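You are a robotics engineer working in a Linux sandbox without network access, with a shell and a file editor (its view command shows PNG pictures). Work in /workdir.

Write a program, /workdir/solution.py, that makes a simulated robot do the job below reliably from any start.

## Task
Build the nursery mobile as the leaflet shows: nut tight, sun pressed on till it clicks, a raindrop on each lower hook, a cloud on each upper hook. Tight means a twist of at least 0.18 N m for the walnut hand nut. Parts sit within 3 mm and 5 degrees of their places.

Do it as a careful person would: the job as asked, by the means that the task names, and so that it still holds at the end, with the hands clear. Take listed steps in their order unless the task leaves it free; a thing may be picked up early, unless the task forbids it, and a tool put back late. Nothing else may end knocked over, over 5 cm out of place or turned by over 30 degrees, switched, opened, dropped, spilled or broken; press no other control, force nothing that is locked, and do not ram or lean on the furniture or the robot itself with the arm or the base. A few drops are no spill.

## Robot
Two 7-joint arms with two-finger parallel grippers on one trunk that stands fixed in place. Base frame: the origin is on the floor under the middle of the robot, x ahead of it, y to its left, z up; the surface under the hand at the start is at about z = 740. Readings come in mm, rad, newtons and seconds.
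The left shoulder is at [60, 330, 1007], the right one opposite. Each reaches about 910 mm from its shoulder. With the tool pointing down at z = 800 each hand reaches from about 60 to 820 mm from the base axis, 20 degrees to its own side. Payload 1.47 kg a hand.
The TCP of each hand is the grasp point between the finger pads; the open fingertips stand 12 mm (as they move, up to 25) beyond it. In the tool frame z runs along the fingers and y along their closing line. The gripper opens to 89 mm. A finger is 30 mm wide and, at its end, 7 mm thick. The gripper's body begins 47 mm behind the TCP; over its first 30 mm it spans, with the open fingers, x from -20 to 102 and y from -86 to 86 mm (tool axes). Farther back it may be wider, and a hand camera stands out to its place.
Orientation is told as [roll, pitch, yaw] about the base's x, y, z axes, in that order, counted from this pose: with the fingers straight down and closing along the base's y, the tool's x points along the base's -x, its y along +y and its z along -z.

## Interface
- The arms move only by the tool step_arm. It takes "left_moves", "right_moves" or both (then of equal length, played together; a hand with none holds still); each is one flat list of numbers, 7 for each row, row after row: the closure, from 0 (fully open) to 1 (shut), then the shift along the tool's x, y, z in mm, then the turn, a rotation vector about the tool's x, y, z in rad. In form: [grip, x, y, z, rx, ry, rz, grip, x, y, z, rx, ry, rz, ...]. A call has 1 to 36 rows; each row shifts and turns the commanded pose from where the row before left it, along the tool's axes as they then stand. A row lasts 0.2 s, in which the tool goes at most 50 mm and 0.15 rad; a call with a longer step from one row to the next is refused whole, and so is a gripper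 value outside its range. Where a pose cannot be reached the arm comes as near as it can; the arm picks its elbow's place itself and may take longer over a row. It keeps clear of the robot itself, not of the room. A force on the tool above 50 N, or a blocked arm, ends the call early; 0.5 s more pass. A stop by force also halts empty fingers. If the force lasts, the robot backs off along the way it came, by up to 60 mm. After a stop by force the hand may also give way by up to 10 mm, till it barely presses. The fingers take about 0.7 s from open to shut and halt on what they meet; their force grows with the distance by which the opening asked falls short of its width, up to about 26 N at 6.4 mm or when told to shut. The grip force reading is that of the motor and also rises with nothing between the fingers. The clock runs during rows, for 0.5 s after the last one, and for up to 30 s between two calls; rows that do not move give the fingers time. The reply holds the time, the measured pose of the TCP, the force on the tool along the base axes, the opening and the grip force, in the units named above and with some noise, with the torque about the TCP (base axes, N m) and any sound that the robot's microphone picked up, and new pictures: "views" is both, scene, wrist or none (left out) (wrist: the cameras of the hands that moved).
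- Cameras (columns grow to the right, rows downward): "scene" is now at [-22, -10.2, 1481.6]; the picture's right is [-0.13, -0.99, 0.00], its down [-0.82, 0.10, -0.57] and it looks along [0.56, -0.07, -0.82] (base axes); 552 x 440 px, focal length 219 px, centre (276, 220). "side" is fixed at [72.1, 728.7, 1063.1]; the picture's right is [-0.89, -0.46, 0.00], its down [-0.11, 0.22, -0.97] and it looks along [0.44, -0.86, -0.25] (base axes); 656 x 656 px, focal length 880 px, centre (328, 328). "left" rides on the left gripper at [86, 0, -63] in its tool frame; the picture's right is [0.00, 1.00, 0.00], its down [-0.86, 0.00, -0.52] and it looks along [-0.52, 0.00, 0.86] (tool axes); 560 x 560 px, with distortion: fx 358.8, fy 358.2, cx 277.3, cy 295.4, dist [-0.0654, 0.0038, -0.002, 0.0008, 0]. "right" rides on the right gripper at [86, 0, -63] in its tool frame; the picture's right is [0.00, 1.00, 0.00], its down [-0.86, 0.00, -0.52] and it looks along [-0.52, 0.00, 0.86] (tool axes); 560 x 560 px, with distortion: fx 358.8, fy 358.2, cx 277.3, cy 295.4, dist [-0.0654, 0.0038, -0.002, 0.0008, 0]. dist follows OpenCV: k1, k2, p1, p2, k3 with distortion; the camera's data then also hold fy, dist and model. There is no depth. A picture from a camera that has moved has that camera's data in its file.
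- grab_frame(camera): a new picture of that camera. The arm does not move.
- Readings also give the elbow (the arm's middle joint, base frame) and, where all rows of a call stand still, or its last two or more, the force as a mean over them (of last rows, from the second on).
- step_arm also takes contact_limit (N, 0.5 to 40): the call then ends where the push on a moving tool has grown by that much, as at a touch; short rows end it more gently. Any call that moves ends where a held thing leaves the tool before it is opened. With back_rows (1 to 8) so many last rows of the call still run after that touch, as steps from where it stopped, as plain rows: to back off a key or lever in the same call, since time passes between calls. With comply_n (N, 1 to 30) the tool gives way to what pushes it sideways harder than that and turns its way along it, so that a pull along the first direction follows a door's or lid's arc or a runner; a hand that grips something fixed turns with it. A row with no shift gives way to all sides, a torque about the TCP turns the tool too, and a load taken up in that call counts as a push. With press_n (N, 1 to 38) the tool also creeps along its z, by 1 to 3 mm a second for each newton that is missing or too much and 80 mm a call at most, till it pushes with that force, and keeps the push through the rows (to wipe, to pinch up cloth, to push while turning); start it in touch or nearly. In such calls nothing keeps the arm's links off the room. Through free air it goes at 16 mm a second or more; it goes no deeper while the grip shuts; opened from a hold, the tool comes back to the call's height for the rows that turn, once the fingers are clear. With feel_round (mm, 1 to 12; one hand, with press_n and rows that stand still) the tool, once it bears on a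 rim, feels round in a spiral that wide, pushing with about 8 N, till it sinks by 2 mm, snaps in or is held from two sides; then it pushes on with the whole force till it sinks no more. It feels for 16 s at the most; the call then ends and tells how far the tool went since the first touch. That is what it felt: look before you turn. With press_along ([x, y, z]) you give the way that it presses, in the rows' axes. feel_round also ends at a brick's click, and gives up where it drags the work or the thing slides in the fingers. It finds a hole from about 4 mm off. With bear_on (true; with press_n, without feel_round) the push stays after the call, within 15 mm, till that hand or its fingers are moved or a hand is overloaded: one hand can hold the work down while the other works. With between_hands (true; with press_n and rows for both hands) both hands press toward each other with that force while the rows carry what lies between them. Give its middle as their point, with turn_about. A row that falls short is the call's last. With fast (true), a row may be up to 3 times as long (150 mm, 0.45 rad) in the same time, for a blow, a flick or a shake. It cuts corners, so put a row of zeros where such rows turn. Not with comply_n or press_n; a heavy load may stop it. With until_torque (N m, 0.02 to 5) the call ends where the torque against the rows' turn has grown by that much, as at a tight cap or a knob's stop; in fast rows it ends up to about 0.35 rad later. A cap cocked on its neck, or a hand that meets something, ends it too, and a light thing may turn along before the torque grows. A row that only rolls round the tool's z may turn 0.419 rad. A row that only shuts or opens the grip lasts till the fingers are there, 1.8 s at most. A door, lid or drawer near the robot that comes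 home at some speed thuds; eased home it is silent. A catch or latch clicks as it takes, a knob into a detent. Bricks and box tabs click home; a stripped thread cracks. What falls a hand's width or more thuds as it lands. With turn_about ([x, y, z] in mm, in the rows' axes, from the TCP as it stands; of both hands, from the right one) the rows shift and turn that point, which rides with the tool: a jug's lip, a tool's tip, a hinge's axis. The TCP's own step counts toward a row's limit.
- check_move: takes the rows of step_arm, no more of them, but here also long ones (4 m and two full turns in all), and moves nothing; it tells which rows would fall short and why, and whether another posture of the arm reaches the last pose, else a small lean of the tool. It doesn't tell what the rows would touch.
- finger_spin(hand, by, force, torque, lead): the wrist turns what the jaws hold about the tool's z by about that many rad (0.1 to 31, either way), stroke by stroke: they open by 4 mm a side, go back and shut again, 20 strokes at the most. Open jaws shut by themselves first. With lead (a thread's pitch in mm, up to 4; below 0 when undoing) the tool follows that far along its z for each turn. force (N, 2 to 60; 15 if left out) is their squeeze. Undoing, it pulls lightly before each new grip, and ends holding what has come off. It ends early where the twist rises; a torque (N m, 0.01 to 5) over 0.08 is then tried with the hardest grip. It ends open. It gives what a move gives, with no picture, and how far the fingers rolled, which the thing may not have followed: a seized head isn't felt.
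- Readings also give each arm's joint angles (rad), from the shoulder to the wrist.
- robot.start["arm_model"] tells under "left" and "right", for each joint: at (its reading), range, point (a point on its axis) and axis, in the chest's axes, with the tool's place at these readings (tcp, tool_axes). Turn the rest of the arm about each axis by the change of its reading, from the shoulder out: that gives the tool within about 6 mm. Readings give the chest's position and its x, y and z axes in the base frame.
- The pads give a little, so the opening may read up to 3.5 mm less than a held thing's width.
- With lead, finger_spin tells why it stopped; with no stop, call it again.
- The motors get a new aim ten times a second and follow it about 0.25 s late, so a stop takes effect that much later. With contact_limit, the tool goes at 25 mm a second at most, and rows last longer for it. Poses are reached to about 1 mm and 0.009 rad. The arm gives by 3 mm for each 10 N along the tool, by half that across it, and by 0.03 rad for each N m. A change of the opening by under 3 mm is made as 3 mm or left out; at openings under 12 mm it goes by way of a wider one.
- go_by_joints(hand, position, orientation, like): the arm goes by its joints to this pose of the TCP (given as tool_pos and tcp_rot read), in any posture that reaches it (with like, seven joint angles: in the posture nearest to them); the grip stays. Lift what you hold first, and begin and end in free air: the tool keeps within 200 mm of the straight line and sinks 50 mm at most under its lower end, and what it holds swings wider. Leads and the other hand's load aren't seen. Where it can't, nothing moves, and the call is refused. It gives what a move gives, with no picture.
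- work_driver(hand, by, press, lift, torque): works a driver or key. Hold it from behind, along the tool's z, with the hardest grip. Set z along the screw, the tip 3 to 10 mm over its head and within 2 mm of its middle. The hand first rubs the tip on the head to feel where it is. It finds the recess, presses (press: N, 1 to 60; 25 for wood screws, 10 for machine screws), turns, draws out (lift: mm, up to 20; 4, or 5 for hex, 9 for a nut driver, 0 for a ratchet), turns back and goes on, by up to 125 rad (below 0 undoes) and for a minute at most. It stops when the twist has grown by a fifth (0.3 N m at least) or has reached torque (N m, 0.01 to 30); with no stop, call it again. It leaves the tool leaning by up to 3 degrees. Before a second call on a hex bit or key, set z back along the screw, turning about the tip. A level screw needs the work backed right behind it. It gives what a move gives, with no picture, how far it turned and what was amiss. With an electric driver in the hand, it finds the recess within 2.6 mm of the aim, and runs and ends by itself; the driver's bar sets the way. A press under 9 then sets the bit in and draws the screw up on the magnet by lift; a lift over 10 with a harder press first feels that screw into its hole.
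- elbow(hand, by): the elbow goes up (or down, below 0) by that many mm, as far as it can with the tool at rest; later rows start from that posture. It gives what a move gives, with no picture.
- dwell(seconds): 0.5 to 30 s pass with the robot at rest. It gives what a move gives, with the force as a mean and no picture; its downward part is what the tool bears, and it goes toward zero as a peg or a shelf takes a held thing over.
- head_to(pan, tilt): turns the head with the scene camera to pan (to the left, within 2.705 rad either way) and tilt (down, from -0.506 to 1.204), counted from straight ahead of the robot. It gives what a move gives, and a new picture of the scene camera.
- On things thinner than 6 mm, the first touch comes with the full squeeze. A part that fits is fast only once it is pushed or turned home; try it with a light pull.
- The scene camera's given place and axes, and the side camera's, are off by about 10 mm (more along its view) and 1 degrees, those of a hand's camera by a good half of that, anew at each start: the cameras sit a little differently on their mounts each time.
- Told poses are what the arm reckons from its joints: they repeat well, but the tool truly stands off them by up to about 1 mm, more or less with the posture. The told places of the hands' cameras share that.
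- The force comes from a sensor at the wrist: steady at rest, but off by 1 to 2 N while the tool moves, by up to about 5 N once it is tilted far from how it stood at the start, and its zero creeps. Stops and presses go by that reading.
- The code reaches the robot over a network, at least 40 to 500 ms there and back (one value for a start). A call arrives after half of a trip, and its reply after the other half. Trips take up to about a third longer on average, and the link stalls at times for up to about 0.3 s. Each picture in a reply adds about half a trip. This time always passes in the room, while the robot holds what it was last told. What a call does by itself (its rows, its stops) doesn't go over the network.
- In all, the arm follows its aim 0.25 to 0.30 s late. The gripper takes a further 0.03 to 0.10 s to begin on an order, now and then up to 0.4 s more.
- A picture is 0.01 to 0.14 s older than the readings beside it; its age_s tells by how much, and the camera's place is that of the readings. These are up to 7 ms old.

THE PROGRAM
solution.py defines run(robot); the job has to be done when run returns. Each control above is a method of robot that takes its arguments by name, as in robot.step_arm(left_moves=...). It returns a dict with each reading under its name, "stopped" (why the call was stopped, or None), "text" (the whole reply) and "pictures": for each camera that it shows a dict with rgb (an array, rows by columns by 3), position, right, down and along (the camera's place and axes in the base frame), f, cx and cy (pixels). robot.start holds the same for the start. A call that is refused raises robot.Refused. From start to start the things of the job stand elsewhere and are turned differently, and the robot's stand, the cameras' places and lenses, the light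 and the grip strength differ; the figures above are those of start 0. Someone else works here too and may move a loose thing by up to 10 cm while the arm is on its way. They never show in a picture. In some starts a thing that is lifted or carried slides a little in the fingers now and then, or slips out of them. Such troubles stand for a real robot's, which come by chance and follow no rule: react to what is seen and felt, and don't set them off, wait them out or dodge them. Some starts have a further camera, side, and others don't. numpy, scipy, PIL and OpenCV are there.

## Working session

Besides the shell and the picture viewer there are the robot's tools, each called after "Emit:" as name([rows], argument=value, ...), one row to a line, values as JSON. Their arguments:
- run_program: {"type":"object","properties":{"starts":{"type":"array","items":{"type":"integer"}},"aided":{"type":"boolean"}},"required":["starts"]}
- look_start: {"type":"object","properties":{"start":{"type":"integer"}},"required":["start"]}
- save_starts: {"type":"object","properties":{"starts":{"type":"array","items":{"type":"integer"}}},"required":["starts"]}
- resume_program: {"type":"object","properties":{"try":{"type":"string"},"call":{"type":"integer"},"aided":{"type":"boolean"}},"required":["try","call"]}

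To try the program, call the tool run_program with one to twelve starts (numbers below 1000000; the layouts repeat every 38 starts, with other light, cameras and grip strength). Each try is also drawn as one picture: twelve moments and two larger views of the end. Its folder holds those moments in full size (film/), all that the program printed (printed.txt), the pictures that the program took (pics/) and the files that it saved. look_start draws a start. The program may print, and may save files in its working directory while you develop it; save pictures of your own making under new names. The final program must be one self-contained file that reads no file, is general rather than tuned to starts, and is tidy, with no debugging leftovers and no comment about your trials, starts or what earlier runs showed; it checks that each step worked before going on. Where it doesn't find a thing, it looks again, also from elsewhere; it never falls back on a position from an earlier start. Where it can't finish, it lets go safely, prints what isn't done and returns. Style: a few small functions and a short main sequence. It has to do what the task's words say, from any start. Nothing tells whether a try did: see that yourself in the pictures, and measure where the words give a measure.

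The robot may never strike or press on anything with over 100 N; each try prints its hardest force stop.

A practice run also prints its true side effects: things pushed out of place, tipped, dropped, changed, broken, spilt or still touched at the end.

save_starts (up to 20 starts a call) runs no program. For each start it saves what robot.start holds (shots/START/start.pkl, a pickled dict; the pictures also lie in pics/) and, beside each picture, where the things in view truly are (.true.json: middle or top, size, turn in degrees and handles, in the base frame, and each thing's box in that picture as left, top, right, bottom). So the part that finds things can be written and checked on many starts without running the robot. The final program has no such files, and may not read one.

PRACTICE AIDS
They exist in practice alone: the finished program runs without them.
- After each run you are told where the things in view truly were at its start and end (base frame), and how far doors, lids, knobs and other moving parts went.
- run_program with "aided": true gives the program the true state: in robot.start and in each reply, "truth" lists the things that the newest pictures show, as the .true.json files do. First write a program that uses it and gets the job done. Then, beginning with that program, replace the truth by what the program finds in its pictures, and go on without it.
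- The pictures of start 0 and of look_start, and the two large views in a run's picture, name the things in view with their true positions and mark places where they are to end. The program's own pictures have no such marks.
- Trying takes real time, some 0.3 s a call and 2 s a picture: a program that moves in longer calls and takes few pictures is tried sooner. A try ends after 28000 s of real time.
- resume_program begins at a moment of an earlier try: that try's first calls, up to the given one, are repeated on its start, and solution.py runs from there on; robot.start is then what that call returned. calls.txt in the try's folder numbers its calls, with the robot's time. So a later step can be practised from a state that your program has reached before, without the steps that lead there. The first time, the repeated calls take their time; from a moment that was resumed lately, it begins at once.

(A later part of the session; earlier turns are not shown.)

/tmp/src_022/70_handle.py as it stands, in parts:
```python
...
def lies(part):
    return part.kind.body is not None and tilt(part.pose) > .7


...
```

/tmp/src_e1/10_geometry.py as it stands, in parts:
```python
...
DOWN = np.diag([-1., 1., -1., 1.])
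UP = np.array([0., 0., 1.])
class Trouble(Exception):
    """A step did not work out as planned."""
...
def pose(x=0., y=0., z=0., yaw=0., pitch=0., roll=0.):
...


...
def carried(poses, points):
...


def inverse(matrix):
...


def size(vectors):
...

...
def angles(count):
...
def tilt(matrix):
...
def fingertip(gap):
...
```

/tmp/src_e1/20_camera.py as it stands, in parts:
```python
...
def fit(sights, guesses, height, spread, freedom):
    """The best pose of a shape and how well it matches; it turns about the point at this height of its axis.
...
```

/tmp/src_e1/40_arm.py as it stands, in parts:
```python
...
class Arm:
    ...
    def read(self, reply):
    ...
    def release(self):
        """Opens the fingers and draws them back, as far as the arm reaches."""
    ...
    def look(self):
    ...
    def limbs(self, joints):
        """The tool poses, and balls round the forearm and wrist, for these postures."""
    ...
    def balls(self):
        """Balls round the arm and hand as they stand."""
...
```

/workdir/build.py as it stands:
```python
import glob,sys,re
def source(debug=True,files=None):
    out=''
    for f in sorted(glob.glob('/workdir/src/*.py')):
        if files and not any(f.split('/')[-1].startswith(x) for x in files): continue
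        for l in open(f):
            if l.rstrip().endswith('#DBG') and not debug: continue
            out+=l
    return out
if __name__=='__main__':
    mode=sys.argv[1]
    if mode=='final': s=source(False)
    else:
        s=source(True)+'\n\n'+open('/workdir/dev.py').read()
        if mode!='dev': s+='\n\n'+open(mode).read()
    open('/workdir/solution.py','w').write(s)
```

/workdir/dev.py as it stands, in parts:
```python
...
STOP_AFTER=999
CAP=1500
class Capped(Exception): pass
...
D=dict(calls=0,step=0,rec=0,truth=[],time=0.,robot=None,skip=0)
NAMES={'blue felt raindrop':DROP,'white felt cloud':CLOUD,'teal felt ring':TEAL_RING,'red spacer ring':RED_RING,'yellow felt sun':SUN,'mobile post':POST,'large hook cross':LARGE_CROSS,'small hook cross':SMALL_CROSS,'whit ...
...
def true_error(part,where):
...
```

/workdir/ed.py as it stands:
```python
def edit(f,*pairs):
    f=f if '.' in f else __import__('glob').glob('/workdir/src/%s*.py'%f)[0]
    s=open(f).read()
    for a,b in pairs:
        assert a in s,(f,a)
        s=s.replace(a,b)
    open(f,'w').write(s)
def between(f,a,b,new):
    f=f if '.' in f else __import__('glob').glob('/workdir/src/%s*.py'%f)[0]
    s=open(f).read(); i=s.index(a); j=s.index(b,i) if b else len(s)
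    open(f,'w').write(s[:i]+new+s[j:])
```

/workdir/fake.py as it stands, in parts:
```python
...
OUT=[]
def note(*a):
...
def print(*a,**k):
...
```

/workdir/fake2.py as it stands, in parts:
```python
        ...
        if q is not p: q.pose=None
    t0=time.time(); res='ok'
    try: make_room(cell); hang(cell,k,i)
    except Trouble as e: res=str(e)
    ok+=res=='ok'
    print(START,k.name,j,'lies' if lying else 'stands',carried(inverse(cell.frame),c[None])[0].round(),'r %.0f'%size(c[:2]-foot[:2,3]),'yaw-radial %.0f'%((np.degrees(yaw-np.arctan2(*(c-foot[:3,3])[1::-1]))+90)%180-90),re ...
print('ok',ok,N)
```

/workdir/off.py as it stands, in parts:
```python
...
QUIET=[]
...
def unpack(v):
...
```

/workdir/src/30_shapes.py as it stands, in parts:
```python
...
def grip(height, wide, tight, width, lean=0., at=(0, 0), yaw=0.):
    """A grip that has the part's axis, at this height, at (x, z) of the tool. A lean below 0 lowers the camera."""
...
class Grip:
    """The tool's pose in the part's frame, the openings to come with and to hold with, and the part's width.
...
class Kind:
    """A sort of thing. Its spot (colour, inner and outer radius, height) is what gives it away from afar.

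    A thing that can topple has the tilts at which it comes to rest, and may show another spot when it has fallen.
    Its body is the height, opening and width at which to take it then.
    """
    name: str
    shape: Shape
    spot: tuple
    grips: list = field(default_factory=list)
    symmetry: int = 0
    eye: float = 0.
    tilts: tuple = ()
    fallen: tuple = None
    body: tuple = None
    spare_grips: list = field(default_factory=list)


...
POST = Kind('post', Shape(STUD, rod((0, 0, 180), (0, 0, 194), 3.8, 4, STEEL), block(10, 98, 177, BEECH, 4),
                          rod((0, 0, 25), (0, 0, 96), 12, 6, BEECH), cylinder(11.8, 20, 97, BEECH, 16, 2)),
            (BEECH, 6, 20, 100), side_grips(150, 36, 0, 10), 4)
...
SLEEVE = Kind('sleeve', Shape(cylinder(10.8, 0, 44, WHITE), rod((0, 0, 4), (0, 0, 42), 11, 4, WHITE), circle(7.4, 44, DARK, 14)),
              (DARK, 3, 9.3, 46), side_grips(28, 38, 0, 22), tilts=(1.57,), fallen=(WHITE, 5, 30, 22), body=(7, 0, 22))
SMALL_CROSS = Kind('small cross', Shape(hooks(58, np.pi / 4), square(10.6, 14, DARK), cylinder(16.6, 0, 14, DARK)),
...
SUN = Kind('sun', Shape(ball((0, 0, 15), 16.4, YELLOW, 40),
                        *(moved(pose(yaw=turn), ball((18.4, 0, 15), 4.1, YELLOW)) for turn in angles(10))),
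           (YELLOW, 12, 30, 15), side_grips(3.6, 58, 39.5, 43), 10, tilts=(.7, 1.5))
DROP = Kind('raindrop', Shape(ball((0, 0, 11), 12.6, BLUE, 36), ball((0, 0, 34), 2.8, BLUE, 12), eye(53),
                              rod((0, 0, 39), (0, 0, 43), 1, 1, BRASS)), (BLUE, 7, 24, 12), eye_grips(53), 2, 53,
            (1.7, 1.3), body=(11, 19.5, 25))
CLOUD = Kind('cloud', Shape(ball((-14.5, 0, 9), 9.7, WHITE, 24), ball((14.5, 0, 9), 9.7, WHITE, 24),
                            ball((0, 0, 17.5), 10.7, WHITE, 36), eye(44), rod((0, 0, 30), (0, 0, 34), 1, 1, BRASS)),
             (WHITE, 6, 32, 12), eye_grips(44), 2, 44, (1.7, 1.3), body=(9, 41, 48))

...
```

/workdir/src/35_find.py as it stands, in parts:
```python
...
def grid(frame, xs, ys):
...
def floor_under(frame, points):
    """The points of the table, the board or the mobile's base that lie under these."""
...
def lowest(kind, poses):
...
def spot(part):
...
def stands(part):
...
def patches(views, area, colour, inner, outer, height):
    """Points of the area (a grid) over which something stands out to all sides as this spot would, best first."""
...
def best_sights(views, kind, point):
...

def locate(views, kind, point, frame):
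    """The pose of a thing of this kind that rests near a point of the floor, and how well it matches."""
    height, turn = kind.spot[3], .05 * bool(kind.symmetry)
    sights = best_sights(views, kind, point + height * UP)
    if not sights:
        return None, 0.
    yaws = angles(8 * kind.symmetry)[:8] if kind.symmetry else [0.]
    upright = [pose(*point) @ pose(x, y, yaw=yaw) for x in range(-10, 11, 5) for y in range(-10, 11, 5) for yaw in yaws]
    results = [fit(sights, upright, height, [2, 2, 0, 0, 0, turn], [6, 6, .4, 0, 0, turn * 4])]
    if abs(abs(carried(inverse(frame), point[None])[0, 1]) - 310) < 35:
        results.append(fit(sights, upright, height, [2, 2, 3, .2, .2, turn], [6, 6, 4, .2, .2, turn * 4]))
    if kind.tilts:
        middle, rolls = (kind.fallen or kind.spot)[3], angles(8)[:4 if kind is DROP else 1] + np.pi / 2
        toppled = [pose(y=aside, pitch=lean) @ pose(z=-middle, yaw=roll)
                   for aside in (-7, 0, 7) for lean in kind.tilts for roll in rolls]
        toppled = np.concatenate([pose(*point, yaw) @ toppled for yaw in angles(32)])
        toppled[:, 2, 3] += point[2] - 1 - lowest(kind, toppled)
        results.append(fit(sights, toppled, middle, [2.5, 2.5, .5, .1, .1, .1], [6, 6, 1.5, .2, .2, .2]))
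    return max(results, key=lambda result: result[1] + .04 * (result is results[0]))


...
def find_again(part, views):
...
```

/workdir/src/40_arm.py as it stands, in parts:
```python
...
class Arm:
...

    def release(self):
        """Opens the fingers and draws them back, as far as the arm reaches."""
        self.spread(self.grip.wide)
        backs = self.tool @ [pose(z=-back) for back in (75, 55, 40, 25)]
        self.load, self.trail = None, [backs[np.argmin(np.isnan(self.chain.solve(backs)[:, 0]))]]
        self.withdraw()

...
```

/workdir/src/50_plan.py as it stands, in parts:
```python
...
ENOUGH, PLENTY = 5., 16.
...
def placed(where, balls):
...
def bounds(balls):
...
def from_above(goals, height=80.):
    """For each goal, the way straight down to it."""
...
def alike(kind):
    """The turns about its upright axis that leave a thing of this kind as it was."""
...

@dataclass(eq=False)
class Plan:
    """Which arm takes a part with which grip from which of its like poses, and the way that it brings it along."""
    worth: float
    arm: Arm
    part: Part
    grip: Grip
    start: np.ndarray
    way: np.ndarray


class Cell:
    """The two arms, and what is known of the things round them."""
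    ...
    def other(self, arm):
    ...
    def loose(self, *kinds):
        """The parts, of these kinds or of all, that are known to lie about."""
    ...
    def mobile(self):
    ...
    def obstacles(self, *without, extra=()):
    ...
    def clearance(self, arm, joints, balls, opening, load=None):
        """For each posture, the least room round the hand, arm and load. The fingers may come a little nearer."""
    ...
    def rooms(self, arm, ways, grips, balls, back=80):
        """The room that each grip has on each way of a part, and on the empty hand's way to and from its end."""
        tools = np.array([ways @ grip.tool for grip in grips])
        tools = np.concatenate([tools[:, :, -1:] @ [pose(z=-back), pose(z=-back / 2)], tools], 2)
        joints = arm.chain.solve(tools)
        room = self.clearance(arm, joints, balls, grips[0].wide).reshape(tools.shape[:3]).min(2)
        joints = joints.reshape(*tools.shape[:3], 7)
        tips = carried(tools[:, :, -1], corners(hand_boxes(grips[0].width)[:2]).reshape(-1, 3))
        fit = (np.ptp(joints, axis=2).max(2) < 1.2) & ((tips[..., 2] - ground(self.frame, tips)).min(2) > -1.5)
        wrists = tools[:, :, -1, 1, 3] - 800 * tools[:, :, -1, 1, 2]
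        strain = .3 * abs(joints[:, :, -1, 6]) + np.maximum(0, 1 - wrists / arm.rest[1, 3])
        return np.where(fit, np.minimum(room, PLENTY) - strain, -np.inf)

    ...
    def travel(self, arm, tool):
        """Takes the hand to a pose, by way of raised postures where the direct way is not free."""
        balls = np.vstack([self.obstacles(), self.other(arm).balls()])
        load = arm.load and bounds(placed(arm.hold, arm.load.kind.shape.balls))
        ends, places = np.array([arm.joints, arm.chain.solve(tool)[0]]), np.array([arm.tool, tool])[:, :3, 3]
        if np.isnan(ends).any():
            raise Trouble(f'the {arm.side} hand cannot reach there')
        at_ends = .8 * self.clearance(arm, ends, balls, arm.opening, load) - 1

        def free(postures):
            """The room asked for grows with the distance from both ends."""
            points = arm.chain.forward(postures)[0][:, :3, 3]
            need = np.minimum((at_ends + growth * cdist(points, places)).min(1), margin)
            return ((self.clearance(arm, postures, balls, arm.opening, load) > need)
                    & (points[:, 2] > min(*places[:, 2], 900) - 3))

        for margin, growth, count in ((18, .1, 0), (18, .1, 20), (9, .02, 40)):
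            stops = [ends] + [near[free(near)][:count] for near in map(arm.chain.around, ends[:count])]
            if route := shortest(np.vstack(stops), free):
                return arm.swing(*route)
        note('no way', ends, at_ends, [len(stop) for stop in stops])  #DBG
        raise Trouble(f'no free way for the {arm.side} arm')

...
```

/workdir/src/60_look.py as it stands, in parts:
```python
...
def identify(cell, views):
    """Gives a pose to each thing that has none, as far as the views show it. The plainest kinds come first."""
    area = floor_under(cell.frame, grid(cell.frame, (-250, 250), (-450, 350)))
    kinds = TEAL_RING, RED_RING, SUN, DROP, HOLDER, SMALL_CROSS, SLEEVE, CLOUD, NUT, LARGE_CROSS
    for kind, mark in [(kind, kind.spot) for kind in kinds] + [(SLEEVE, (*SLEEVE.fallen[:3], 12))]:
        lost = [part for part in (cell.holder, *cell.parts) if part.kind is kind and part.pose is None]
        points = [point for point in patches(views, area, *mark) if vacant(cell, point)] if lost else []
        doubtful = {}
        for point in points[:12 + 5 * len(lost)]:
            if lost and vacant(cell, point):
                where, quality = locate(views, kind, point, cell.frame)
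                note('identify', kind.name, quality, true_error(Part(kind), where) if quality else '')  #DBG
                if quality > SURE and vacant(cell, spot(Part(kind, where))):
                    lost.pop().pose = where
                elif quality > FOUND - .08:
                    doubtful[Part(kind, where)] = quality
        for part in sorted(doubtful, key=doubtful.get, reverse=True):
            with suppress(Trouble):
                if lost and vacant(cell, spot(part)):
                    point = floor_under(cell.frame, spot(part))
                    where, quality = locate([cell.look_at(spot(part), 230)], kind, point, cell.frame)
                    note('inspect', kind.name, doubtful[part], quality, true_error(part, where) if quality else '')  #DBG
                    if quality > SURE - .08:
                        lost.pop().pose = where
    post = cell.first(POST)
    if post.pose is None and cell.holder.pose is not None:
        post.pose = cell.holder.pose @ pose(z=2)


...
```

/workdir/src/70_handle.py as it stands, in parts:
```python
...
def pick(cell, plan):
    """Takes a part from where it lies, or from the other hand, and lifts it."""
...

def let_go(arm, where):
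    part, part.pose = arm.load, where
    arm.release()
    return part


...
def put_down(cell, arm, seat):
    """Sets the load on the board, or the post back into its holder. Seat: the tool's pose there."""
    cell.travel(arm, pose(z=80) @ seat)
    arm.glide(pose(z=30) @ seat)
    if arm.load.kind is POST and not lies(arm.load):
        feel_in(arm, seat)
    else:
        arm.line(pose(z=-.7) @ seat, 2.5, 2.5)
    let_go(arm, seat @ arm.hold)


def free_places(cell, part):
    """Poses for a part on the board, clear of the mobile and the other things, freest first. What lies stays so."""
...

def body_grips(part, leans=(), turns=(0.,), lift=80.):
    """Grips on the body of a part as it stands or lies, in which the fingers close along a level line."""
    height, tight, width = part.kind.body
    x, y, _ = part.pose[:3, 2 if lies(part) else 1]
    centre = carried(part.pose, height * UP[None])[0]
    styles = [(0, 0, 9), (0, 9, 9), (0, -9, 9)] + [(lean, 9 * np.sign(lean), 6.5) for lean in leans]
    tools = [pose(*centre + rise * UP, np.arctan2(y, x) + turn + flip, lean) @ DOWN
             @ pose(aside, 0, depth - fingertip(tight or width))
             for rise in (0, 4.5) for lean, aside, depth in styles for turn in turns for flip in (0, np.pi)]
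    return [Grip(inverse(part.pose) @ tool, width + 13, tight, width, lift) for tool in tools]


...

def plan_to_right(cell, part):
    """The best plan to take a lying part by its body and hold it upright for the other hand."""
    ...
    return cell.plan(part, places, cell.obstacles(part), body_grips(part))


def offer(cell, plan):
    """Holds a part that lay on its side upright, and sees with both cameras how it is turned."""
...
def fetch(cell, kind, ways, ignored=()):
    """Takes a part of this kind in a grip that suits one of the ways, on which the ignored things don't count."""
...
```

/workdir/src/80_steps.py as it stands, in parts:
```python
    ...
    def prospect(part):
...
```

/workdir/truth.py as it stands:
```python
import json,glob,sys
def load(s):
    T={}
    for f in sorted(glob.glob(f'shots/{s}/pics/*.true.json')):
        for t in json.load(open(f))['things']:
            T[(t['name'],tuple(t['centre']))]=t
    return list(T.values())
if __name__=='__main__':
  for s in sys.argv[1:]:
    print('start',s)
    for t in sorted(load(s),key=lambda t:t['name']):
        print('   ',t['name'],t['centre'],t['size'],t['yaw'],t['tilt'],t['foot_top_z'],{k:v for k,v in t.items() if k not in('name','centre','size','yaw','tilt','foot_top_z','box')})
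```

```bash
sleep 20; cat /tmp/f1.txt /tmp/f2.txt | cut -c1-170
```

```text
17 cloud 4 lies [-85.  74.   0.] r 113 yaw-radial 63 there is no room to take the cloud 81s ['-3.99 grip b']
33 raindrop 3 lies [  15. -101.    0.] r 102 yaw-radial -56 ok 10s ['11.24 grip b', '14.70 grip b', '13.90 grip 2']
31 cloud 4 lies [-61.  71.   0.] r 93 yaw-radial -48 ok 22s ['3.37 grip bo', '14.96 grip b', '14.49 grip 0']
0 cloud 6 stands [-37. -83.   0.] r 91 yaw-radial -31 ok 1s ['15.32 grip 1']
3 cloud 5 stands [69. 55.  0.] r 88 yaw-radial 28 there is no room to take the cloud 69s ['-0.81 grip 1']
16 cloud 4 lies [-83. 122.   0.] r 148 yaw-radial 9 ok 3s ['14.82 grip b', '13.98 grip 0']
29 cloud 7 lies [ 68. -86.   0.] r 109 yaw-radial 57 there is no room to take the cloud 85s ['-3.99 grip b']
17 cloud 5 lies [62. 65.  0.] r 90 yaw-radial 77 there is no room to take the cloud 80s ['-14.18 grip ']
20 cloud 6 lies [-75. -86.   0.] r 115 yaw-radial 29 ok 2s ['13.75 grip b', '14.63 grip b', '14.51 grip 0']
13 raindrop 1 stands [-136.   27.    0.] r 139 yaw-radial -2 ok 2s ['12.30 grip 0', '14.81 grip 2']
11 raindrop 3 lies [   1. -106.    0.] r 106 yaw-radial -10 ok 7s ['14.80 grip b', '14.91 grip b', '14.08 grip 2']
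37 raindrop 2 stands [102.   6.   0.] r 103 yaw-radial -39 ok 68s ['8.59 grip bo', '15.06 grip 2']
34 raindrop 1 lies [-145.    7.    0.] r 145 yaw-radial -6 ok 3s ['14.12 grip b', '15.18 grip b', '14.95 grip 2']
31 raindrop 2 lies [101. -10.   0.] r 101 yaw-radial 44 ok 44s ['5.11 grip bo', '15.19 grip b', '14.97 grip 2']
37 raindrop 1 lies [-133.   -7.    0.] r 134 yaw-radial 82 ok 3s ['15.52 grip b', '15.13 grip b', '15.03 grip 2']
28 raindrop 3 stands [ 11. -94.   0.] r 95 yaw-radial -22 ok 2s ['12.05 grip 3', '15.34 grip 2']
32 cloud 5 lies [83. 52.  0.] r 98 yaw-radial -72 there is no room to take the cloud 79s ['-7.12 grip b']
26 cloud 7 lies [ 54. -90.   0.] r 105 yaw-radial 71 there is no room to take the cloud 89s ['-3.49 grip b']
21 cloud 5 stands [61.  8. 24.] r 62 yaw-radial 75 there is no room to take the cloud 76s ['-0.31 grip 3']
19 cloud 5 lies [74. 82.  0.] r 110 yaw-radial -63 there is no room to take the cloud 73s ['-3.47 grip b']
29 cloud 4 lies [-84.  37.   0.] r 92 yaw-radial 66 there is no room to take the cloud 82s ['-7.49 grip b']
```

```bash
cd /workdir; cat > e6.py <<'EOF'
from ed import *
edit('30',('''@dataclass(eq=False)
class Kind:''','''@dataclass
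class Bulge:
    """A place to take a part by however it rests, and the ways that the hand may be turned there."""
    centre: tuple
    tight: float
    width: float
    turns: tuple = (0.,)


@dataclass(eq=False)
class Kind:'''),
("    Its body is the height, opening and width at which to take it then.\n","    The first of its bulges is the one to stand it up by.\n"),
("    body: tuple = None\n","    body: tuple = ()\n"),
("body=(7, 0, 22))","\n              body=[Bulge((0, 0, 7), 0, 22)])"),
("body=(11, 19.5, 25))","body=[Bulge((0, 0, 11), 19.5, 25, (0, .6, -.6))])"),
("body=(9, 41, 48))","\n             body=[Bulge((0, 0, 9), 41, 48), *(Bulge((x, 0, 10), 15, 21, (1.57, 1.1, 2.04)) for x in (-18, 18))])"))
edit('35',("return part.kind.body is not None and tilt(part.pose) > .7","return bool(part.kind.body) and tilt(part.pose) > .7"))
edit('50',("return np.where(fit, np.minimum(room, PLENTY) - strain, -np.inf)","return np.where(fit, np.minimum(room, PLENTY) / (1 + strain / PLENTY), -np.inf)"))
between('70','def body_grips','def plan_to_right','''def body_grips(part, bulge=None):
    """Grips in which the fingers close along a level line: from above, or leaning in to a given bulge."""
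    leans, turns, lift = ((.35, -.35, .7, -.7, 1.1), bulge.turns, 12.) if bulge else ((), (0.,), 80.)
    bulge = bulge or part.kind.body[0]
    x, y, _ = part.pose[:3, 2 if lies(part) else 1]
    centre = carried(part.pose, np.array([bulge.centre]))[0]
    styles = [(0, 0, 9), (0, 9, 9), (0, -9, 9)] + [(lean, 9 * np.sign(lean), 6.5) for lean in leans]
    tools = [pose(*centre + rise * UP, np.arctan2(y, x) + turn + flip, lean) @ DOWN
             @ pose(aside, 0, depth - fingertip(bulge.tight or bulge.width))
             for rise in (0, 4.5) for lean, aside, depth in styles for turn in turns for flip in (0, np.pi)]
    if bulge.centre[0]:
        tools = [tool for tool in tools if (inverse(tool) @ part.pose @ [0, 0, 17, 1])[0] ** 2 > 23 ** 2 or (inverse(tool) @ part.pose @ [0, 0, 17, 1])[2] > 30]
    return [Grip(inverse(part.pose) @ tool, bulge.width + 13, bulge.tight, bulge.width, lift) for tool in tools]


def handiest_grips(cell, part):
    """A few grips of one sort that have room to take a part where it is. Leaning ones reach in under the mobile."""
    sorts = [part.kind.grips + part.kind.spare_grips] * (not lies(part)) + [body_grips(part, bulge) for bulge in part.kind.body]
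    best, most = [], 0
    for grips in sorts:
        starts = from_above(part.pose @ alike(part.kind), grips[0].lift)
        room = np.max([cell.rooms(arm, starts, grips, cell.obstacles(part)).max(1) for arm in cell.arms], 0)
        if most < min(room.max(), ENOUGH):
            most = room.max()
            best = [grip for grip, own in zip(grips, room) if own >= .7 * most][:6]
    return best


def move_aside(cell, part, prospect):
    """Moves a part to a free place, if there is one that gives it a better prospect. Tells whether it did."""
    best, start, least, grips = None, part.pose, max(prospect() + 2, 0), handiest_grips(cell, part)
    for goal in free_places(cell, part)[:60 * bool(grips)]:
        part.pose = goal
        onward, part.pose = prospect(), start
        if onward > least:
            plan = cell.plan(part, from_above(goal), cell.obstacles(part), grips)
            if plan.worth > 0:
                best, least = plan, onward
                if least > PLENTY - 5:
                    break
    note('aside', part.kind.name, start[:3, 3], least, best and best.way[-1][:3, 3])  #DBG
    if best is not None:
        pick(cell, best)
        put_down(cell, best.arm, best.way[-1] @ best.grip.tool)
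        find_again(part, [best.arm.look()])
    return best is not None


''')
EOF
python e6.py; grep -n "bulge.centre\[0\]" -A1 src/70_handle.py | head -3
```

```text
130:    if bulge.centre[0]:
131-        tools = [tool for tool in tools if (inverse(tool) @ part.pose @ [0, 0, 17, 1])[0] ** 2 > 23 ** 2 or (inverse(tool) @ part.pose @ [0, 0, 17, 1])[2] > 30]
```

```bash
cd /workdir; cat > e7.py <<'EOF'
from ed import *
edit('30',("body=[Bulge((0, 0, 9), 41, 48), *(Bulge((x, 0, 10), 15, 21, (1.57, 1.1, 2.04)) for x in (-18, 18))])",
"body=[Bulge((0, 0, 9), 41, 48), Bulge((0, 0, 9), 38, 46, (.45, -.45)),\n                   *(Bulge((x, 0, 12), 16, 24, (1.57,)) for x in (-18.5, 18.5))])"))
between('70','def body_grips','def handiest_grips','''def body_grips(part, bulge=None):
    """Grips in which the fingers close along a level line: from above, or leaning in to a given bulge."""
    leans, turns, lift = ((.35, -.35, .7, -.7, 1.1), bulge.turns, 12.) if bulge else ((), (0.,), 80.)
    bulge = bulge or part.kind.body[0]
    x, y, _ = part.pose[:3, 2 if lies(part) else 1]
    centre, end = carried(part.pose, np.array([bulge.centre]))[0], np.sign(bulge.centre[0])
    styles = [(0, 0, 9), (0, 9, 9), (0, -9, 9)] + [(lean, 9 * np.sign(lean), 6.5) for lean in leans]
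    tools = [inverse(part.pose) @ pose(*centre + rise * UP, np.arctan2(y, x) + turn + flip, lean) @ DOWN
             @ pose(aside, 0, depth - fingertip(bulge.tight or bulge.width))
             for rise in (0, 4.5) for lean, aside, depth in styles for turn in turns for flip in (0, np.pi)]
    return [Grip(tool, bulge.width + 13, bulge.tight, bulge.width, lift) for tool in tools
            if not end or tool[0, 2] * end < -.5]


''')
edit('70',("""    for grips in sorts:
        starts""","""    for grips in filter(None, sorts):
        starts"""))
EOF
python e7.py; export OMP_NUM_THREADS=1; (timeout 400 python fake2.py 1 30 > /tmp/f1.txt &  timeout 400 python fake2.py 2 30 > /tmp/f2.txt; wait); cat /tmp/f1.txt /tmp/f2.txt | grep -v " ok [0-9]s" | cut -c1-170
```

```text
18 cloud 5 lies [85. 33.  0.] r 91 yaw-radial -25 ok 11s ['1.39 grip bo', '13.94 grip b', '14.64 grip 0']
5 raindrop 0 lies [-15.  83.   0.] r 84 yaw-radial 27 ok 12s ['12.03 grip b', '12.08 grip b', '13.95 grip 2']
ok 30 30
29 cloud 4 lies [-84.  37.   0.] r 92 yaw-radial 66 no free way for the right arm 7s ['0.29 grip bo']
19 cloud 5 lies [37. 43. 24.] r 57 yaw-radial -73 no free way for the left arm 8s ['1.47 grip bo', '15.70 grip b']
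31 cloud 5 lies [26. 49. 24.] r 55 yaw-radial -42 there is no room to take the cloud 3s ['-7.64 grip b']
ok 27 30
```

```bash
cd /workdir; python - <<'EOF'
s=open('fake2.py').read()
s=s.replace("    ok+=res=='ok'\n","    ok+=res=='ok'\n    if 'free way' in res: print('\\n'.join(o[:200] for o in OUT[-4:])); [print(a.side,a.tool[:3,3].round(),a.tool[:3,2].round(2),a.load and a.load.kind.name) for a in cell.arms]\n")
s=s.replace("    t0=time.time(); res='ok'\n","    if len(sys.argv)>3 and str(START) not in sys.argv[3:]: continue\n    t0=time.time(); res='ok'\n")
open('fake2.py','w').write(s)
EOF
export OMP_NUM_THREADS=1; python fake2.py 2 30 29 19 | cut -c1-200
```

```text
19 cloud 5 lies [74. 82.  0.] r 110 yaw-radial -63 ok 3s ['2.88 grip bo', '15.72 grip b', '11.26 grip 4']
pick cloud right [317.5 123.7 757.2] worth 0.29 grip body
  seen cloud 1.00 [317.5 123.7 757.2] [0. 0. 0. 0. 0. 0.] 
  shut 38.00 [0 0 0] [ 0. -0. -0. 0. -0. -0.]
no way [[ 0.9 0.6 0.  2.8 -0.2 -1.3 -0.1]
 [ 1.4 0.5 0.  2.5 0.2 -1. -0. ]] [-11.1 39. ] [2 39 40]
left [ 290.  330. 1230.] [ 0. -0. -1.] None
right [295.  64. 820.] [ 0.36  0.82 -0.45] cloud
29 cloud 4 lies [-84.  37.   0.] r 92 yaw-radial 66 no free way for the right arm 6s ['0.29 grip bo']
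  shut 16.00 [0 0 0] [-0. 0. 0. -0. -0. -0.]
  seen cloud 1.00 [465.9 248.3 757.2] [0. 0. 0. 0. 0. 0.] 
pick cloud left [465.9 248.3 757.2] worth 15.70 grip body
no way [[ 0.9 0.5 0.  2.2 -0.9 1.4 2.7]
 [ 0.2 -0.  0.  2.4 0.  0.7 1. ]] [-5. 41.4] [2 40 40]
left [414. 165. 807.] [ 0.38  0.81 -0.45] None
right [ 290. -330. 1230.] [ 0.  0. -1.] None
19 cloud 5 lies [37. 43. 24.] r 57 yaw-radial -73 no free way for the left arm 8s ['1.47 grip bo', '15.70 grip b']
ok 1 30
```

```bash
cd /workdir; cat > e8.py <<'EOF'
from ed import *
edit('40',('''    def release(self):
        """Opens the fingers and draws them back, as far as the arm reaches."""''','''    def release(self, back=75):
        """Opens the fingers and draws them back, by that much or as far as the arm reaches."""'''),
("[pose(z=-back) for back in (75, 55, 40, 25)]","[pose(z=-back * share) for share in (1, .75, .53, .33)]"))
edit('70',("""def let_go(arm, where):
    part, part.pose = arm.load, where
    arm.release()""","""def let_go(arm, where, back=75):
    part, part.pose = arm.load, where
    arm.release(back)"""),
("    let_go(arm, seat @ arm.hold)\n","    let_go(arm, seat @ arm.hold, 75 if arm.grip.lift > 75 else 40)\n"))
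EOF
python e8.py; python - <<'EOF'
s=open('/workdir/fake2.py').read()
s=s.replace("    ok+=res=='ok'\n","""    ok+=res=='ok'
    if 'free way' in res:
        for a in cell.arms:
            if a.load:
                B=cell.obstacles(); ld=bounds(placed(a.hold,a.load.kind.shape.balls)); print('with',cell.clearance(a,a.joints,B,a.opening,ld),'without',cell.clearance(a,a.joints,B,a.opening),'other',cell.clearance(a,a.joints,cell.other(a).balls(),a.opening))
                c=np.array([cell.clearance(a,a.joints,b[None],a.opening,ld)[0] for b in B]); print(B[np.argsort(c)[:3]],np.sort(c)[:3],cell.base.pose[:3,3],a.limbs(a.joints)[1][0])
""",1)
open('/workdir/fake2.py','w').write(s)
EOF
export OMP_NUM_THREADS=1; python fake2.py 2 30 29 19 | cut -c1-200
```

```text
19 cloud 5 lies [74. 82.  0.] r 110 yaw-radial -63 ok 3s ['2.88 grip bo', '15.72 grip b', '11.26 grip 4']
with [-12.6] without [11.27] other [57.63]
[[330.02  93.92 803.5   12.6 ]
 [346.02  93.54 769.     0.  ]
 [330.02  93.92 826.5    2.8 ]] [-12.6  12.2  14. ] [410.  92. 747.] [[ 191.3  -163.43 1215.82]
 [ 190.7  -164.2  1145.58]
 [ 190.09 -164.97 1075.35]
 [ 189.48 -165.73 1005.11]
 [ 188.88 -166.5   934.87]
 [ 188.27 -167.27  864.63]
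 [ 232.16  -79.15  899.67]
 [ 217.76 -111.76  917.81]
 [ 201.56 -148.44  938.22]]
pick cloud right [317.5 123.7 757.2] worth 0.29 grip body
  seen cloud 1.00 [317.5 123.7 757.2] [0. 0. 0. 0. 0. 0.] 
  shut 38.00 [0 0 0] [ 0. -0. -0. 0. -0. -0.]
no way [[ 0.9 0.6 0.  2.8 -0.2 -1.3 -0.1]
 [ 1.4 0.5 0.  2.5 0.2 -1. -0. ]] [-11.1 39. ] [2 39 40]
left [ 290.  330. 1230.] [ 0. -0. -1.] None
right [295.  64. 820.] [ 0.36  0.82 -0.45] cloudTraceback (most recent call last):
  File "/workdir/fake2.py", line 37, in <module>
    print(START,k.name,j,'lies' if lying else 'stands',carried(inverse(cell.frame),c[None])[0].round(),'r %.0f'%size(c[:2]-foot[:2,3]),'yaw-radial %.0f'%((np.degrees(yaw-np.arctan2(*(c-foot[:3,3])[1::-1]))+90)%180-90),res,'%.0fs'%(time.time()-t0),[o.split('worth ')[1][:12] for o in OUT if o.startswith('pick')],flush=True)
                                                       ~~~~~~~^^^^^^^^^^^^^^^^^^^^^^^^^^^^^
  File "<string>", line 51, in carried
ValueError: matmul: Input operand 1 has a mismatch in its core dimension 0, with gufunc signature (n?,k),(k,m?)->(n?,m?) (size 3 is different from 1053)
```

```bash
cd /workdir; cat > e9.py <<'EOF'
from ed import *
edit('50',("""        at_ends = .8 * self.clearance(arm, ends, balls, arm.opening, load) - 1
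""","""        at_ends = self.clearance(arm, ends, balls, arm.opening, load)
        at_ends -= .2 * abs(at_ends) + 1
"""))
EOF
python e9.py; sed -i 's/c=np.array(\[cell.clearance/cc=np.array([cell.clearance/; s/np.argsort(c)\[:3\]\],np.sort(c)/np.argsort(cc)[:3]],np.sort(cc)/' fake2.py;  export OMP_NUM_THREADS=1; (timeout 550 python fake2.py 3 70 > /tmp/f1.txt &  timeout 550 python fake2.py 2 70 > /tmp/f2.txt; wait); cat /tmp/f1.txt /tmp/f2.txt | grep -v " ok [0-9]*s" | cut -c1-170
```

```text
24 cloud 5 lies [61. 62.  0.] r 87 yaw-radial -14 there is no room to take the cloud 3s ['7.39 grip bo', '14.34 grip b', '-inf grip 0']
21 cloud 7 lies [ 98. -58.   0.] r 114 yaw-radial 71 there is no room to take the cloud 3s ['-2.64 grip b']
2 cloud 7 lies [ 30. -46.  24.] r 55 yaw-radial 52 there is no room to take the cloud 3s ['-9.16 grip b']
14 cloud 5 lies [89. 32.  0.] r 94 yaw-radial 90 there is no room to take the cloud 3s ['-3.78 grip b']
28 cloud 7 lies [116. -34.   0.] r 121 yaw-radial -53 there is no room to take the cloud 3s ['-2.46 grip b']
11 cloud 7 lies [ 34. -41.  24.] r 53 yaw-radial -63 there is no room to take the cloud 3s ['-9.55 grip b']
ok 64 70
31 cloud 5 lies [26. 49. 24.] r 55 yaw-radial -42 there is no room to take the cloud 3s ['-7.64 grip b']
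27 cloud 5 lies [45. 18. 24.] r 48 yaw-radial -11 there is no room to take the cloud 3s ['-14.49 grip ']
ok 68 70
```

```bash
cd /workdir; cat > e10.py <<'EOF'
from ed import *
between('70','def fetch','def put_back','''def fetch(cell, kind, ways, ignored=()):
    """Takes a part of this kind in a grip that suits one of the ways, on which the ignored things don't count."""
    def planned(part):
        return plan_to_right(cell, part) if lies(part) else cell.plan(part, ways, cell.obstacles(part, *ignored))

    def take(plan):
        for thing in sorted(cell.loose(), key=lambda thing: size(spot(thing) - spot(part)))[:3]:
            movable = thing.kind is not POST or lies(thing)
            if plan.worth < ENOUGH and movable and move_aside(cell, thing, lambda: planned(part).worth):
                plan = planned(part)
        pick(cell, plan)
        return plan

    if not cell.loose(kind):
        raise Trouble(f'no {kind.name} is to be seen')
    first = max(map(planned, cell.loose(kind)), key=lambda plan: plan.worth + 4 * lies(plan.part))
    part = first.part
    if not lies(part):
        return take(first)
    offer(cell, take(first))
    if planned(part).worth < ENOUGH:
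        move_aside(cell, part, lambda: PLENTY * stands(part))
    return take(planned(part))


''')
EOF
python e10.py; cat > t19.py <<'EOF'
from off import *
QUIET+=['identify']
for f in sys.argv[1:]:
    r=pickle.load(open(f,'rb')); views=[unpack(v) for v in r['views']]; D['truth']=r['truth']
    cell=Cell(Rb); cell.frame=cell.base.pose=r['frame']
    def no(*a): raise Trouble()
    cell.look_at=no
    t=time.time(); identify(cell,views); bad=[]
    for p in cell.parts:
        if p.pose is None:
            T=[t for t in r['truth'] if NAMES.get(t['name']) is p.kind]
            bad.append((p.kind.name,'LOST',[(carried(inverse(cell.frame),np.array([t['centre']]))[0].round().tolist(),t['tilt']) for t in T] if len(T)==1 else ''))
        else:
            e=true_error(p,p.pose); v=[float(x) for x in e.split('[')[1].split(']')[0].split()]; a,b=map(float,e.split('tilt ')[1].split('/'))
            if size(np.array(v))>5 or abs(a-b)>12: bad.append((p.kind.name,e))
    print(f.split('/')[1],'%.0fs'%(time.time()-t),bad,flush=True)
EOF
export OMP_NUM_THREADS=1; python fake2.py 3 70 24 | cut -c1-170; (python t19.py runs/031_start*/rec_*_after.pkl > /tmp/f1.txt & python t19.py $(for d in runs/029* runs/031_start1[0-3]; do ls $d/rec_*_survey.pkl | head -1; done) > /tmp/f2.txt; wait); cat /tmp/f1.txt /tmp/f2.txt | cut -c1-330
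```

```text
24 cloud 5 lies [61. 62.  0.] r 87 yaw-radial -14 ok 6s ['7.39 grip bo', '14.34 grip b', '14.84 grip 0', '14.81 grip 0']
24 raindrop 1 lies [-135.   12.    0.] r 136 yaw-radial -67 ok 3s ['11.31 grip b', '13.80 grip b', '15.03 grip 2']
24 raindrop 2 lies [ 98. -30.   0.] r 102 yaw-radial 52 ok 7s ['2.48 grip bo', '14.68 grip b', '14.67 grip 2']
ok 3 70
031_start10 28s [('raindrop', 'LOST', ''), ('cloud', 'LOST', '')]
031_start11 16s [('post', 'TRUE e[-6.4 -0.8 -0.5] yaw -1 tilt 0/4')]
031_start13 14s [('post', 'TRUE e[-62.3  4.9  8.7] yaw 4 tilt 0/47')]
031_start14 20s [('post', 'LOST', [([104.0, 98.0, 125.0], 0)]), ('cloud', 'LOST', '')]
031_start15 14s []
031_start16 20s [('post', 'TRUE e[-67. -20.4 11.5] yaw -16 tilt 0/47'), ('cloud', 'LOST', ''), ('raindrop', 'TRUE e[2.5 0.7 5.5] yaw 6 tilt 76/93')]
031_start3 19s [('post', 'TRUE e[-66.9  2.2 11.5] yaw -0 tilt 0/44'), ('cloud', 'LOST', '')]
031_start5 14s [('post', 'LOST', [([84.0, 57.0, 12.0], 90)])]
031_start6 21s [('post', 'TRUE e[-75.7 -18.8  4.6] yaw -17 tilt 0/44'), ('cloud', 'LOST', ''), ('cloud', 'LOST', '')]
031_start7 18s [('post', 'LOST', [([116.0, 110.0, 105.0], 0)])]
031_start8 18s []
031_start9 21s [('post', 'TRUE e[ 23.3 109.7 93.6] yaw -23 tilt 0/90'), ('sun', 'TRUE e[ 0.1 1. -1.5] yaw -18 tilt 67/112')]
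029_start0 13s []
029_start39 13s []
029_start41 13s []
029_start42 19s []
029_start43 12s []
029_start45 13s []
029_start52 21s [('cloud', 'LOST', '')]
029_start57 14s []
029_start58 12s []
029_start59 14s []
031_start10 22s [('cloud', 'LOST', ''), ('cloud', 'LOST', '')]
031_start11 15s []
031_start13 13s []
```

```bash
cd /workdir; cat > t20.py <<'EOF'
from off import *
K={'cloud':CLOUD,'raindrop':DROP,'sleeve':SLEEVE,'sun':SUN}[sys.argv[1]]
for f in sys.argv[2:]:
    r=pickle.load(open(f,'rb')); views=[unpack(v) for v in r['views']]; D['truth']=r['truth']; F=r['frame']
    area=floor_under(F,grid(F,(-250,250),(-450,350))); P=patches(views,area,*K.spot); out=[]
    for t in r['truth']:
        if NAMES.get(t['name']) is K:
            d=size(P[:,:2]-t['centre'][:2]); i=np.argmin(d); w,q=locate(views,K,P[i],F)
            out.append('rank %d d %.0f tilt %d q %.2f n%d %s'%(i,d[i],t['tilt'],q,len(best_sights(views,K,P[i])),carried(inverse(F),np.array([t['centre']]))[0].round()[:2]))
    print(f.split('/')[1],out)
EOF
export OMP_NUM_THREADS=1; python t20.py cloud runs/031_start10/rec_068_survey.pkl $(ls runs/029_start52/rec_*_survey.pkl | head -1) runs/031_start{3,6,14,16}/rec_*_after.pkl; grep -h "cloud" runs/031_start10/notes.txt | grep -v "cloud 0.[0-2]" | head -14 | cut -c1-120
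```

```text
031_start10 ['rank 12 d 5 tilt 0 q 0.57 n3 [-111.  -94.]', 'rank 21 d 12 tilt 0 q 0.59 n2 [   2. -333.]', 'rank 17 d 4 tilt 0 q 0.55 n3 [  71. -296.]', 'rank 36 d 17 tilt 0 q 0.60 n2 [ -83. -336.]']
029_start52 ['rank 9 d 3 tilt 0 q 0.81 n3 [ -38. -202.]', 'rank 29 d 13 tilt 0 q 0.74 n2 [ -41. -338.]', 'rank 16 d 1 tilt 0 q 0.68 n3 [-168. -147.]', 'rank 6 d 18 tilt 103 q 0.86 n2 [  73. -341.]']
031_start3 ['rank 14 d 7 tilt 0 q 0.56 n3 [-108.    1.]', 'rank 12 d 1 tilt 0 q 0.73 n3 [-100. -249.]', 'rank 10 d 2 tilt 0 q 0.67 n3 [ -60. -118.]', 'rank 15 d 1 tilt 0 q 0.68 n3 [-102. -183.]']
031_start6 ['rank 8 d 3 tilt 0 q 0.58 n3 [ -45. -245.]', 'rank 10 d 8 tilt 0 q 0.71 n3 [-100. -129.]', 'rank 12 d 2 tilt 0 q 0.58 n3 [-167.   38.]', 'rank 26 d 10 tilt 0 q 0.58 n3 [-107. -338.]']
031_start14 ['rank 7 d 5 tilt 0 q 0.72 n3 [ -39. -202.]', 'rank 23 d 12 tilt 0 q 0.61 n3 [ -42. -338.]', 'rank 16 d 3 tilt 0 q 0.67 n3 [-168. -146.]', 'rank 14 d 14 tilt 103 q 0.69 n2 [  71. -342.]']
031_start16 ['rank 22 d 13 tilt 0 q 0.68 n3 [ -45. -291.]', 'rank 18 d 9 tilt 0 q 0.73 n3 [-99. -61.]', 'rank 14 d 9 tilt 0 q 0.74 n3 [-124. -234.]', 'rank 25 d 18 tilt 0 q 0.25 n3 [-159. -338.]']
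68 100s identify cloud 0.57 TRUE e[ 0.1 0.7 -0.2] yaw -2 tilt 0/0
68 100s identify cloud 0.51 TRUE e[-1.1 0.8 0.2] yaw 0 tilt 0/0
68 100s identify cloud 0.59 TRUE e[-0.6 1.  0.2] yaw 0 tilt 0/0
68 100s identify cloud 0.60 TRUE e[-0.2 1.  0.4] yaw -0 tilt 0/0
70 122s inspect cloud 0.57 0.78 TRUE e[ 1.4 -0.2 0.6] yaw -0 tilt 0/0
72 125s inspect cloud 0.51 0.78 TRUE e[1.1 0.2 0.6] yaw -0 tilt 0/0
72 125s    cloud ('[ 526.1 -204.8 747.1]', 'TRUE e[1.1 0.2 0.6] yaw -0 tilt 0/0')
72 125s    cloud ('[348.4  0.8 747.1]', 'TRUE e[ 1.4 -0.2 0.6] yaw -0 tilt 0/0')
72 125s    cloud ('[ 369.8 -241.  739.9]', 'TRUE e[-0.2 1.  0.4] yaw -0 tilt 0/0')
72 125s    cloud ('[ 454.4 -240.  739.7]', 'TRUE e[-0.6 1.  0.2] yaw 0 tilt 0/0')
```

```bash
cd /workdir; cat > e11.py <<'EOF'
from ed import *
between('35','    yaws = angles(8 * kind.symmetry)','    return max(results','''    yaws = angles(8 * kind.symmetry)[:8] if kind.symmetry else [0.]
    upright = scattered([pose(*point, yaw) for yaw in yaws], range(-15, 16, 5))
    results = [fit(sights, upright, height, [2, 2, 0, 0, 0, turn], [6, 6, .4, 0, 0, turn * 4])]
    if abs(abs(carried(inverse(frame), point[None])[0, 1]) - 310) < 35:
        results.append(fit(sights, upright, height, [2, 2, 3, .2, .2, turn], [6, 6, 4, .2, .2, turn * 4]))
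    if kind.tilts:
        middle, rolls = (kind.fallen or kind.spot)[3], angles(8)[:4 if kind is DROP else 1] + np.pi / 2
        rests = [pose(pitch=lean) @ pose(z=-middle, yaw=roll) for lean in kind.tilts for roll in rolls]
        toppled = scattered([pose(*point, yaw) @ rests for yaw in angles(32)], (-8, 0, 8))
        toppled[:, 2, 3] += point[2] - 1 - lowest(kind, toppled)
        results.append(fit(sights, toppled, middle, [2.5, 2.5, .5, .1, .1, .1], [6, 6, 1.5, .2, .2, .2]))
''')
edit('35',('def locate(','''def scattered(poses, shifts):
    return np.concatenate([pose(x, y) @ np.reshape(poses, (-1, 4, 4)) for x in shifts for y in shifts])


def locate('''))
edit('60',("points[:12 + 5 * len(lost)]","points[:22 + 3 * len(lost)]"))
edit('dev.py',("CAP=1500","CAP=2200"),("TRIES=3","TRIES=4"))
EOF
python e11.py; export OMP_NUM_THREADS=1; (python t19.py runs/031_start{3,6,9,10,14,16}/rec_*_after.pkl > /tmp/f1.txt & python t19.py $(for d in runs/029*{0,2,8} runs/031_start10; do ls $d/rec_*_survey.pkl | head -1; done) > /tmp/f2.txt; wait); cat /tmp/f1.txt /tmp/f2.txt | cut -c1-330;  (python fake.py 0 19 > /tmp/f1.txt &  python fake.py 19 38 > /tmp/f2.txt; wait); cat /tmp/f1.txt /tmp/f2.txt | awk '{gsub(/[\[,]/,"",$7); if ($7<7 || $0~/TROUB|UNRE|Err/) print}' | cut -c1-150
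```

```text
031_start3 23s [('post', 'TRUE e[-66.9  2.2 11.5] yaw -0 tilt 0/44'), ('cloud', 'LOST', '')]
031_start6 22s [('post', 'TRUE e[-75.7 -18.8  4.6] yaw -17 tilt 0/44'), ('cloud', 'LOST', ''), ('cloud', 'LOST', '')]
031_start9 23s [('post', 'TRUE e[ 23.3 109.7 93.6] yaw -23 tilt 0/90'), ('sun', 'TRUE e[ 0.1 1. -1.4] yaw -18 tilt 67/112')]
031_start10 27s [('cloud', 'LOST', '')]
031_start14 23s [('post', 'LOST', [([104.0, 98.0, 125.0], 0)]), ('cloud', 'LOST', '')]
031_start16 15s [('post', 'TRUE e[-67. -20.4 11.5] yaw -16 tilt 0/47')]
029_start0 14s []
029_start42 20s []
029_start52 23s [('cloud', 'LOST', '')]
029_start58 13s []
031_start10 22s [('cloud', 'LOST', ''), ('cloud', 'LOST', '')]
3 calls 333 picks 19 low 12.69 14.49, 14.51, 14.56] 21s []
20 calls 337 picks 19 low 5.63 6.55, 10.08, 14.53] 36s []
23 calls 318 picks 18 low 13.51 14.34, 14.51, 14.54] 19s []
24 calls 349 picks 20 low 11.83 12.85, 12.97, 14.42] 22s []
25 calls 352 picks 20 low 2.82 14.45, 14.61, 14.63] 21s []
26 calls 345 picks 19 low 11.51 13.22, 14.02, 14.52] 23s []
27 calls 322 picks 18 low 10.03 10.28, 14.15, 14.15] 19s []
31 calls 327 picks 19 low 6.14 9.65, 10.96, 13.37] 16s []
36 calls 338 picks 19 low 13.7 13.98, 14.11, 14.36] 20s []
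```

```bash
cd /workdir; export OMP_NUM_THREADS=1; sed -i "s/^QUIET+=\['identify'\]/import os\nif not os.environ.get('V'): QUIET+=['identify']/" t19.py; V=1 python t19.py $(ls runs/029_start52/rec_*_survey.pkl | head -1) | grep "cloud" | cut -c1-100 | awk '$3>0.3'; grep -h "cloud" runs/029_start52/notes.txt | grep -v "cloud 0.[0-2]" | head -8 | cut -c1-120; python build.py dev
```

```text
identify cloud 0.81 TRUE e[-0.2 0.6 0.1] yaw 0 tilt 0/0
identify cloud 0.68 TRUE e[-0.1 0.7 -0.2] yaw -0 tilt 0/0
identify cloud 0.74 TRUE e[0. 0.2 0.4] yaw 0 tilt 0/0
identify cloud 0.32 TRUE e[-41.9 467.8 -6.4] yaw -52 tilt 0/0
029_start52 22s [('cloud', 'LOST', '')]
68 131s identify cloud 0.81 TRUE e[-0.2 0.6 0.1] yaw 0 tilt 0/0
68 131s identify cloud 0.68 TRUE e[-0.1 0.7 -0.2] yaw -0 tilt 0/0
68 131s identify cloud 0.74 TRUE e[0. 0.2 0.4] yaw 0 tilt 0/0
68 131s identify cloud 0.30 TRUE e[-33.9 468.5 -10. ] yaw -15 tilt 11/0
68 131s    cloud LOST
68 131s    cloud ('[ 410. -244.8 739.9]', 'TRUE e[0. 0.2 0.4] yaw 0 tilt 0/0')
68 131s    cloud ('[287.9 -49.3 746.3]', 'TRUE e[-0.1 0.7 -0.2] yaw -0 tilt 0/0')
68 131s    cloud ('[ 415.8 -108.4 746.6]', 'TRUE e[-0.2 0.6 0.1] yaw 0 tilt 0/0')
```

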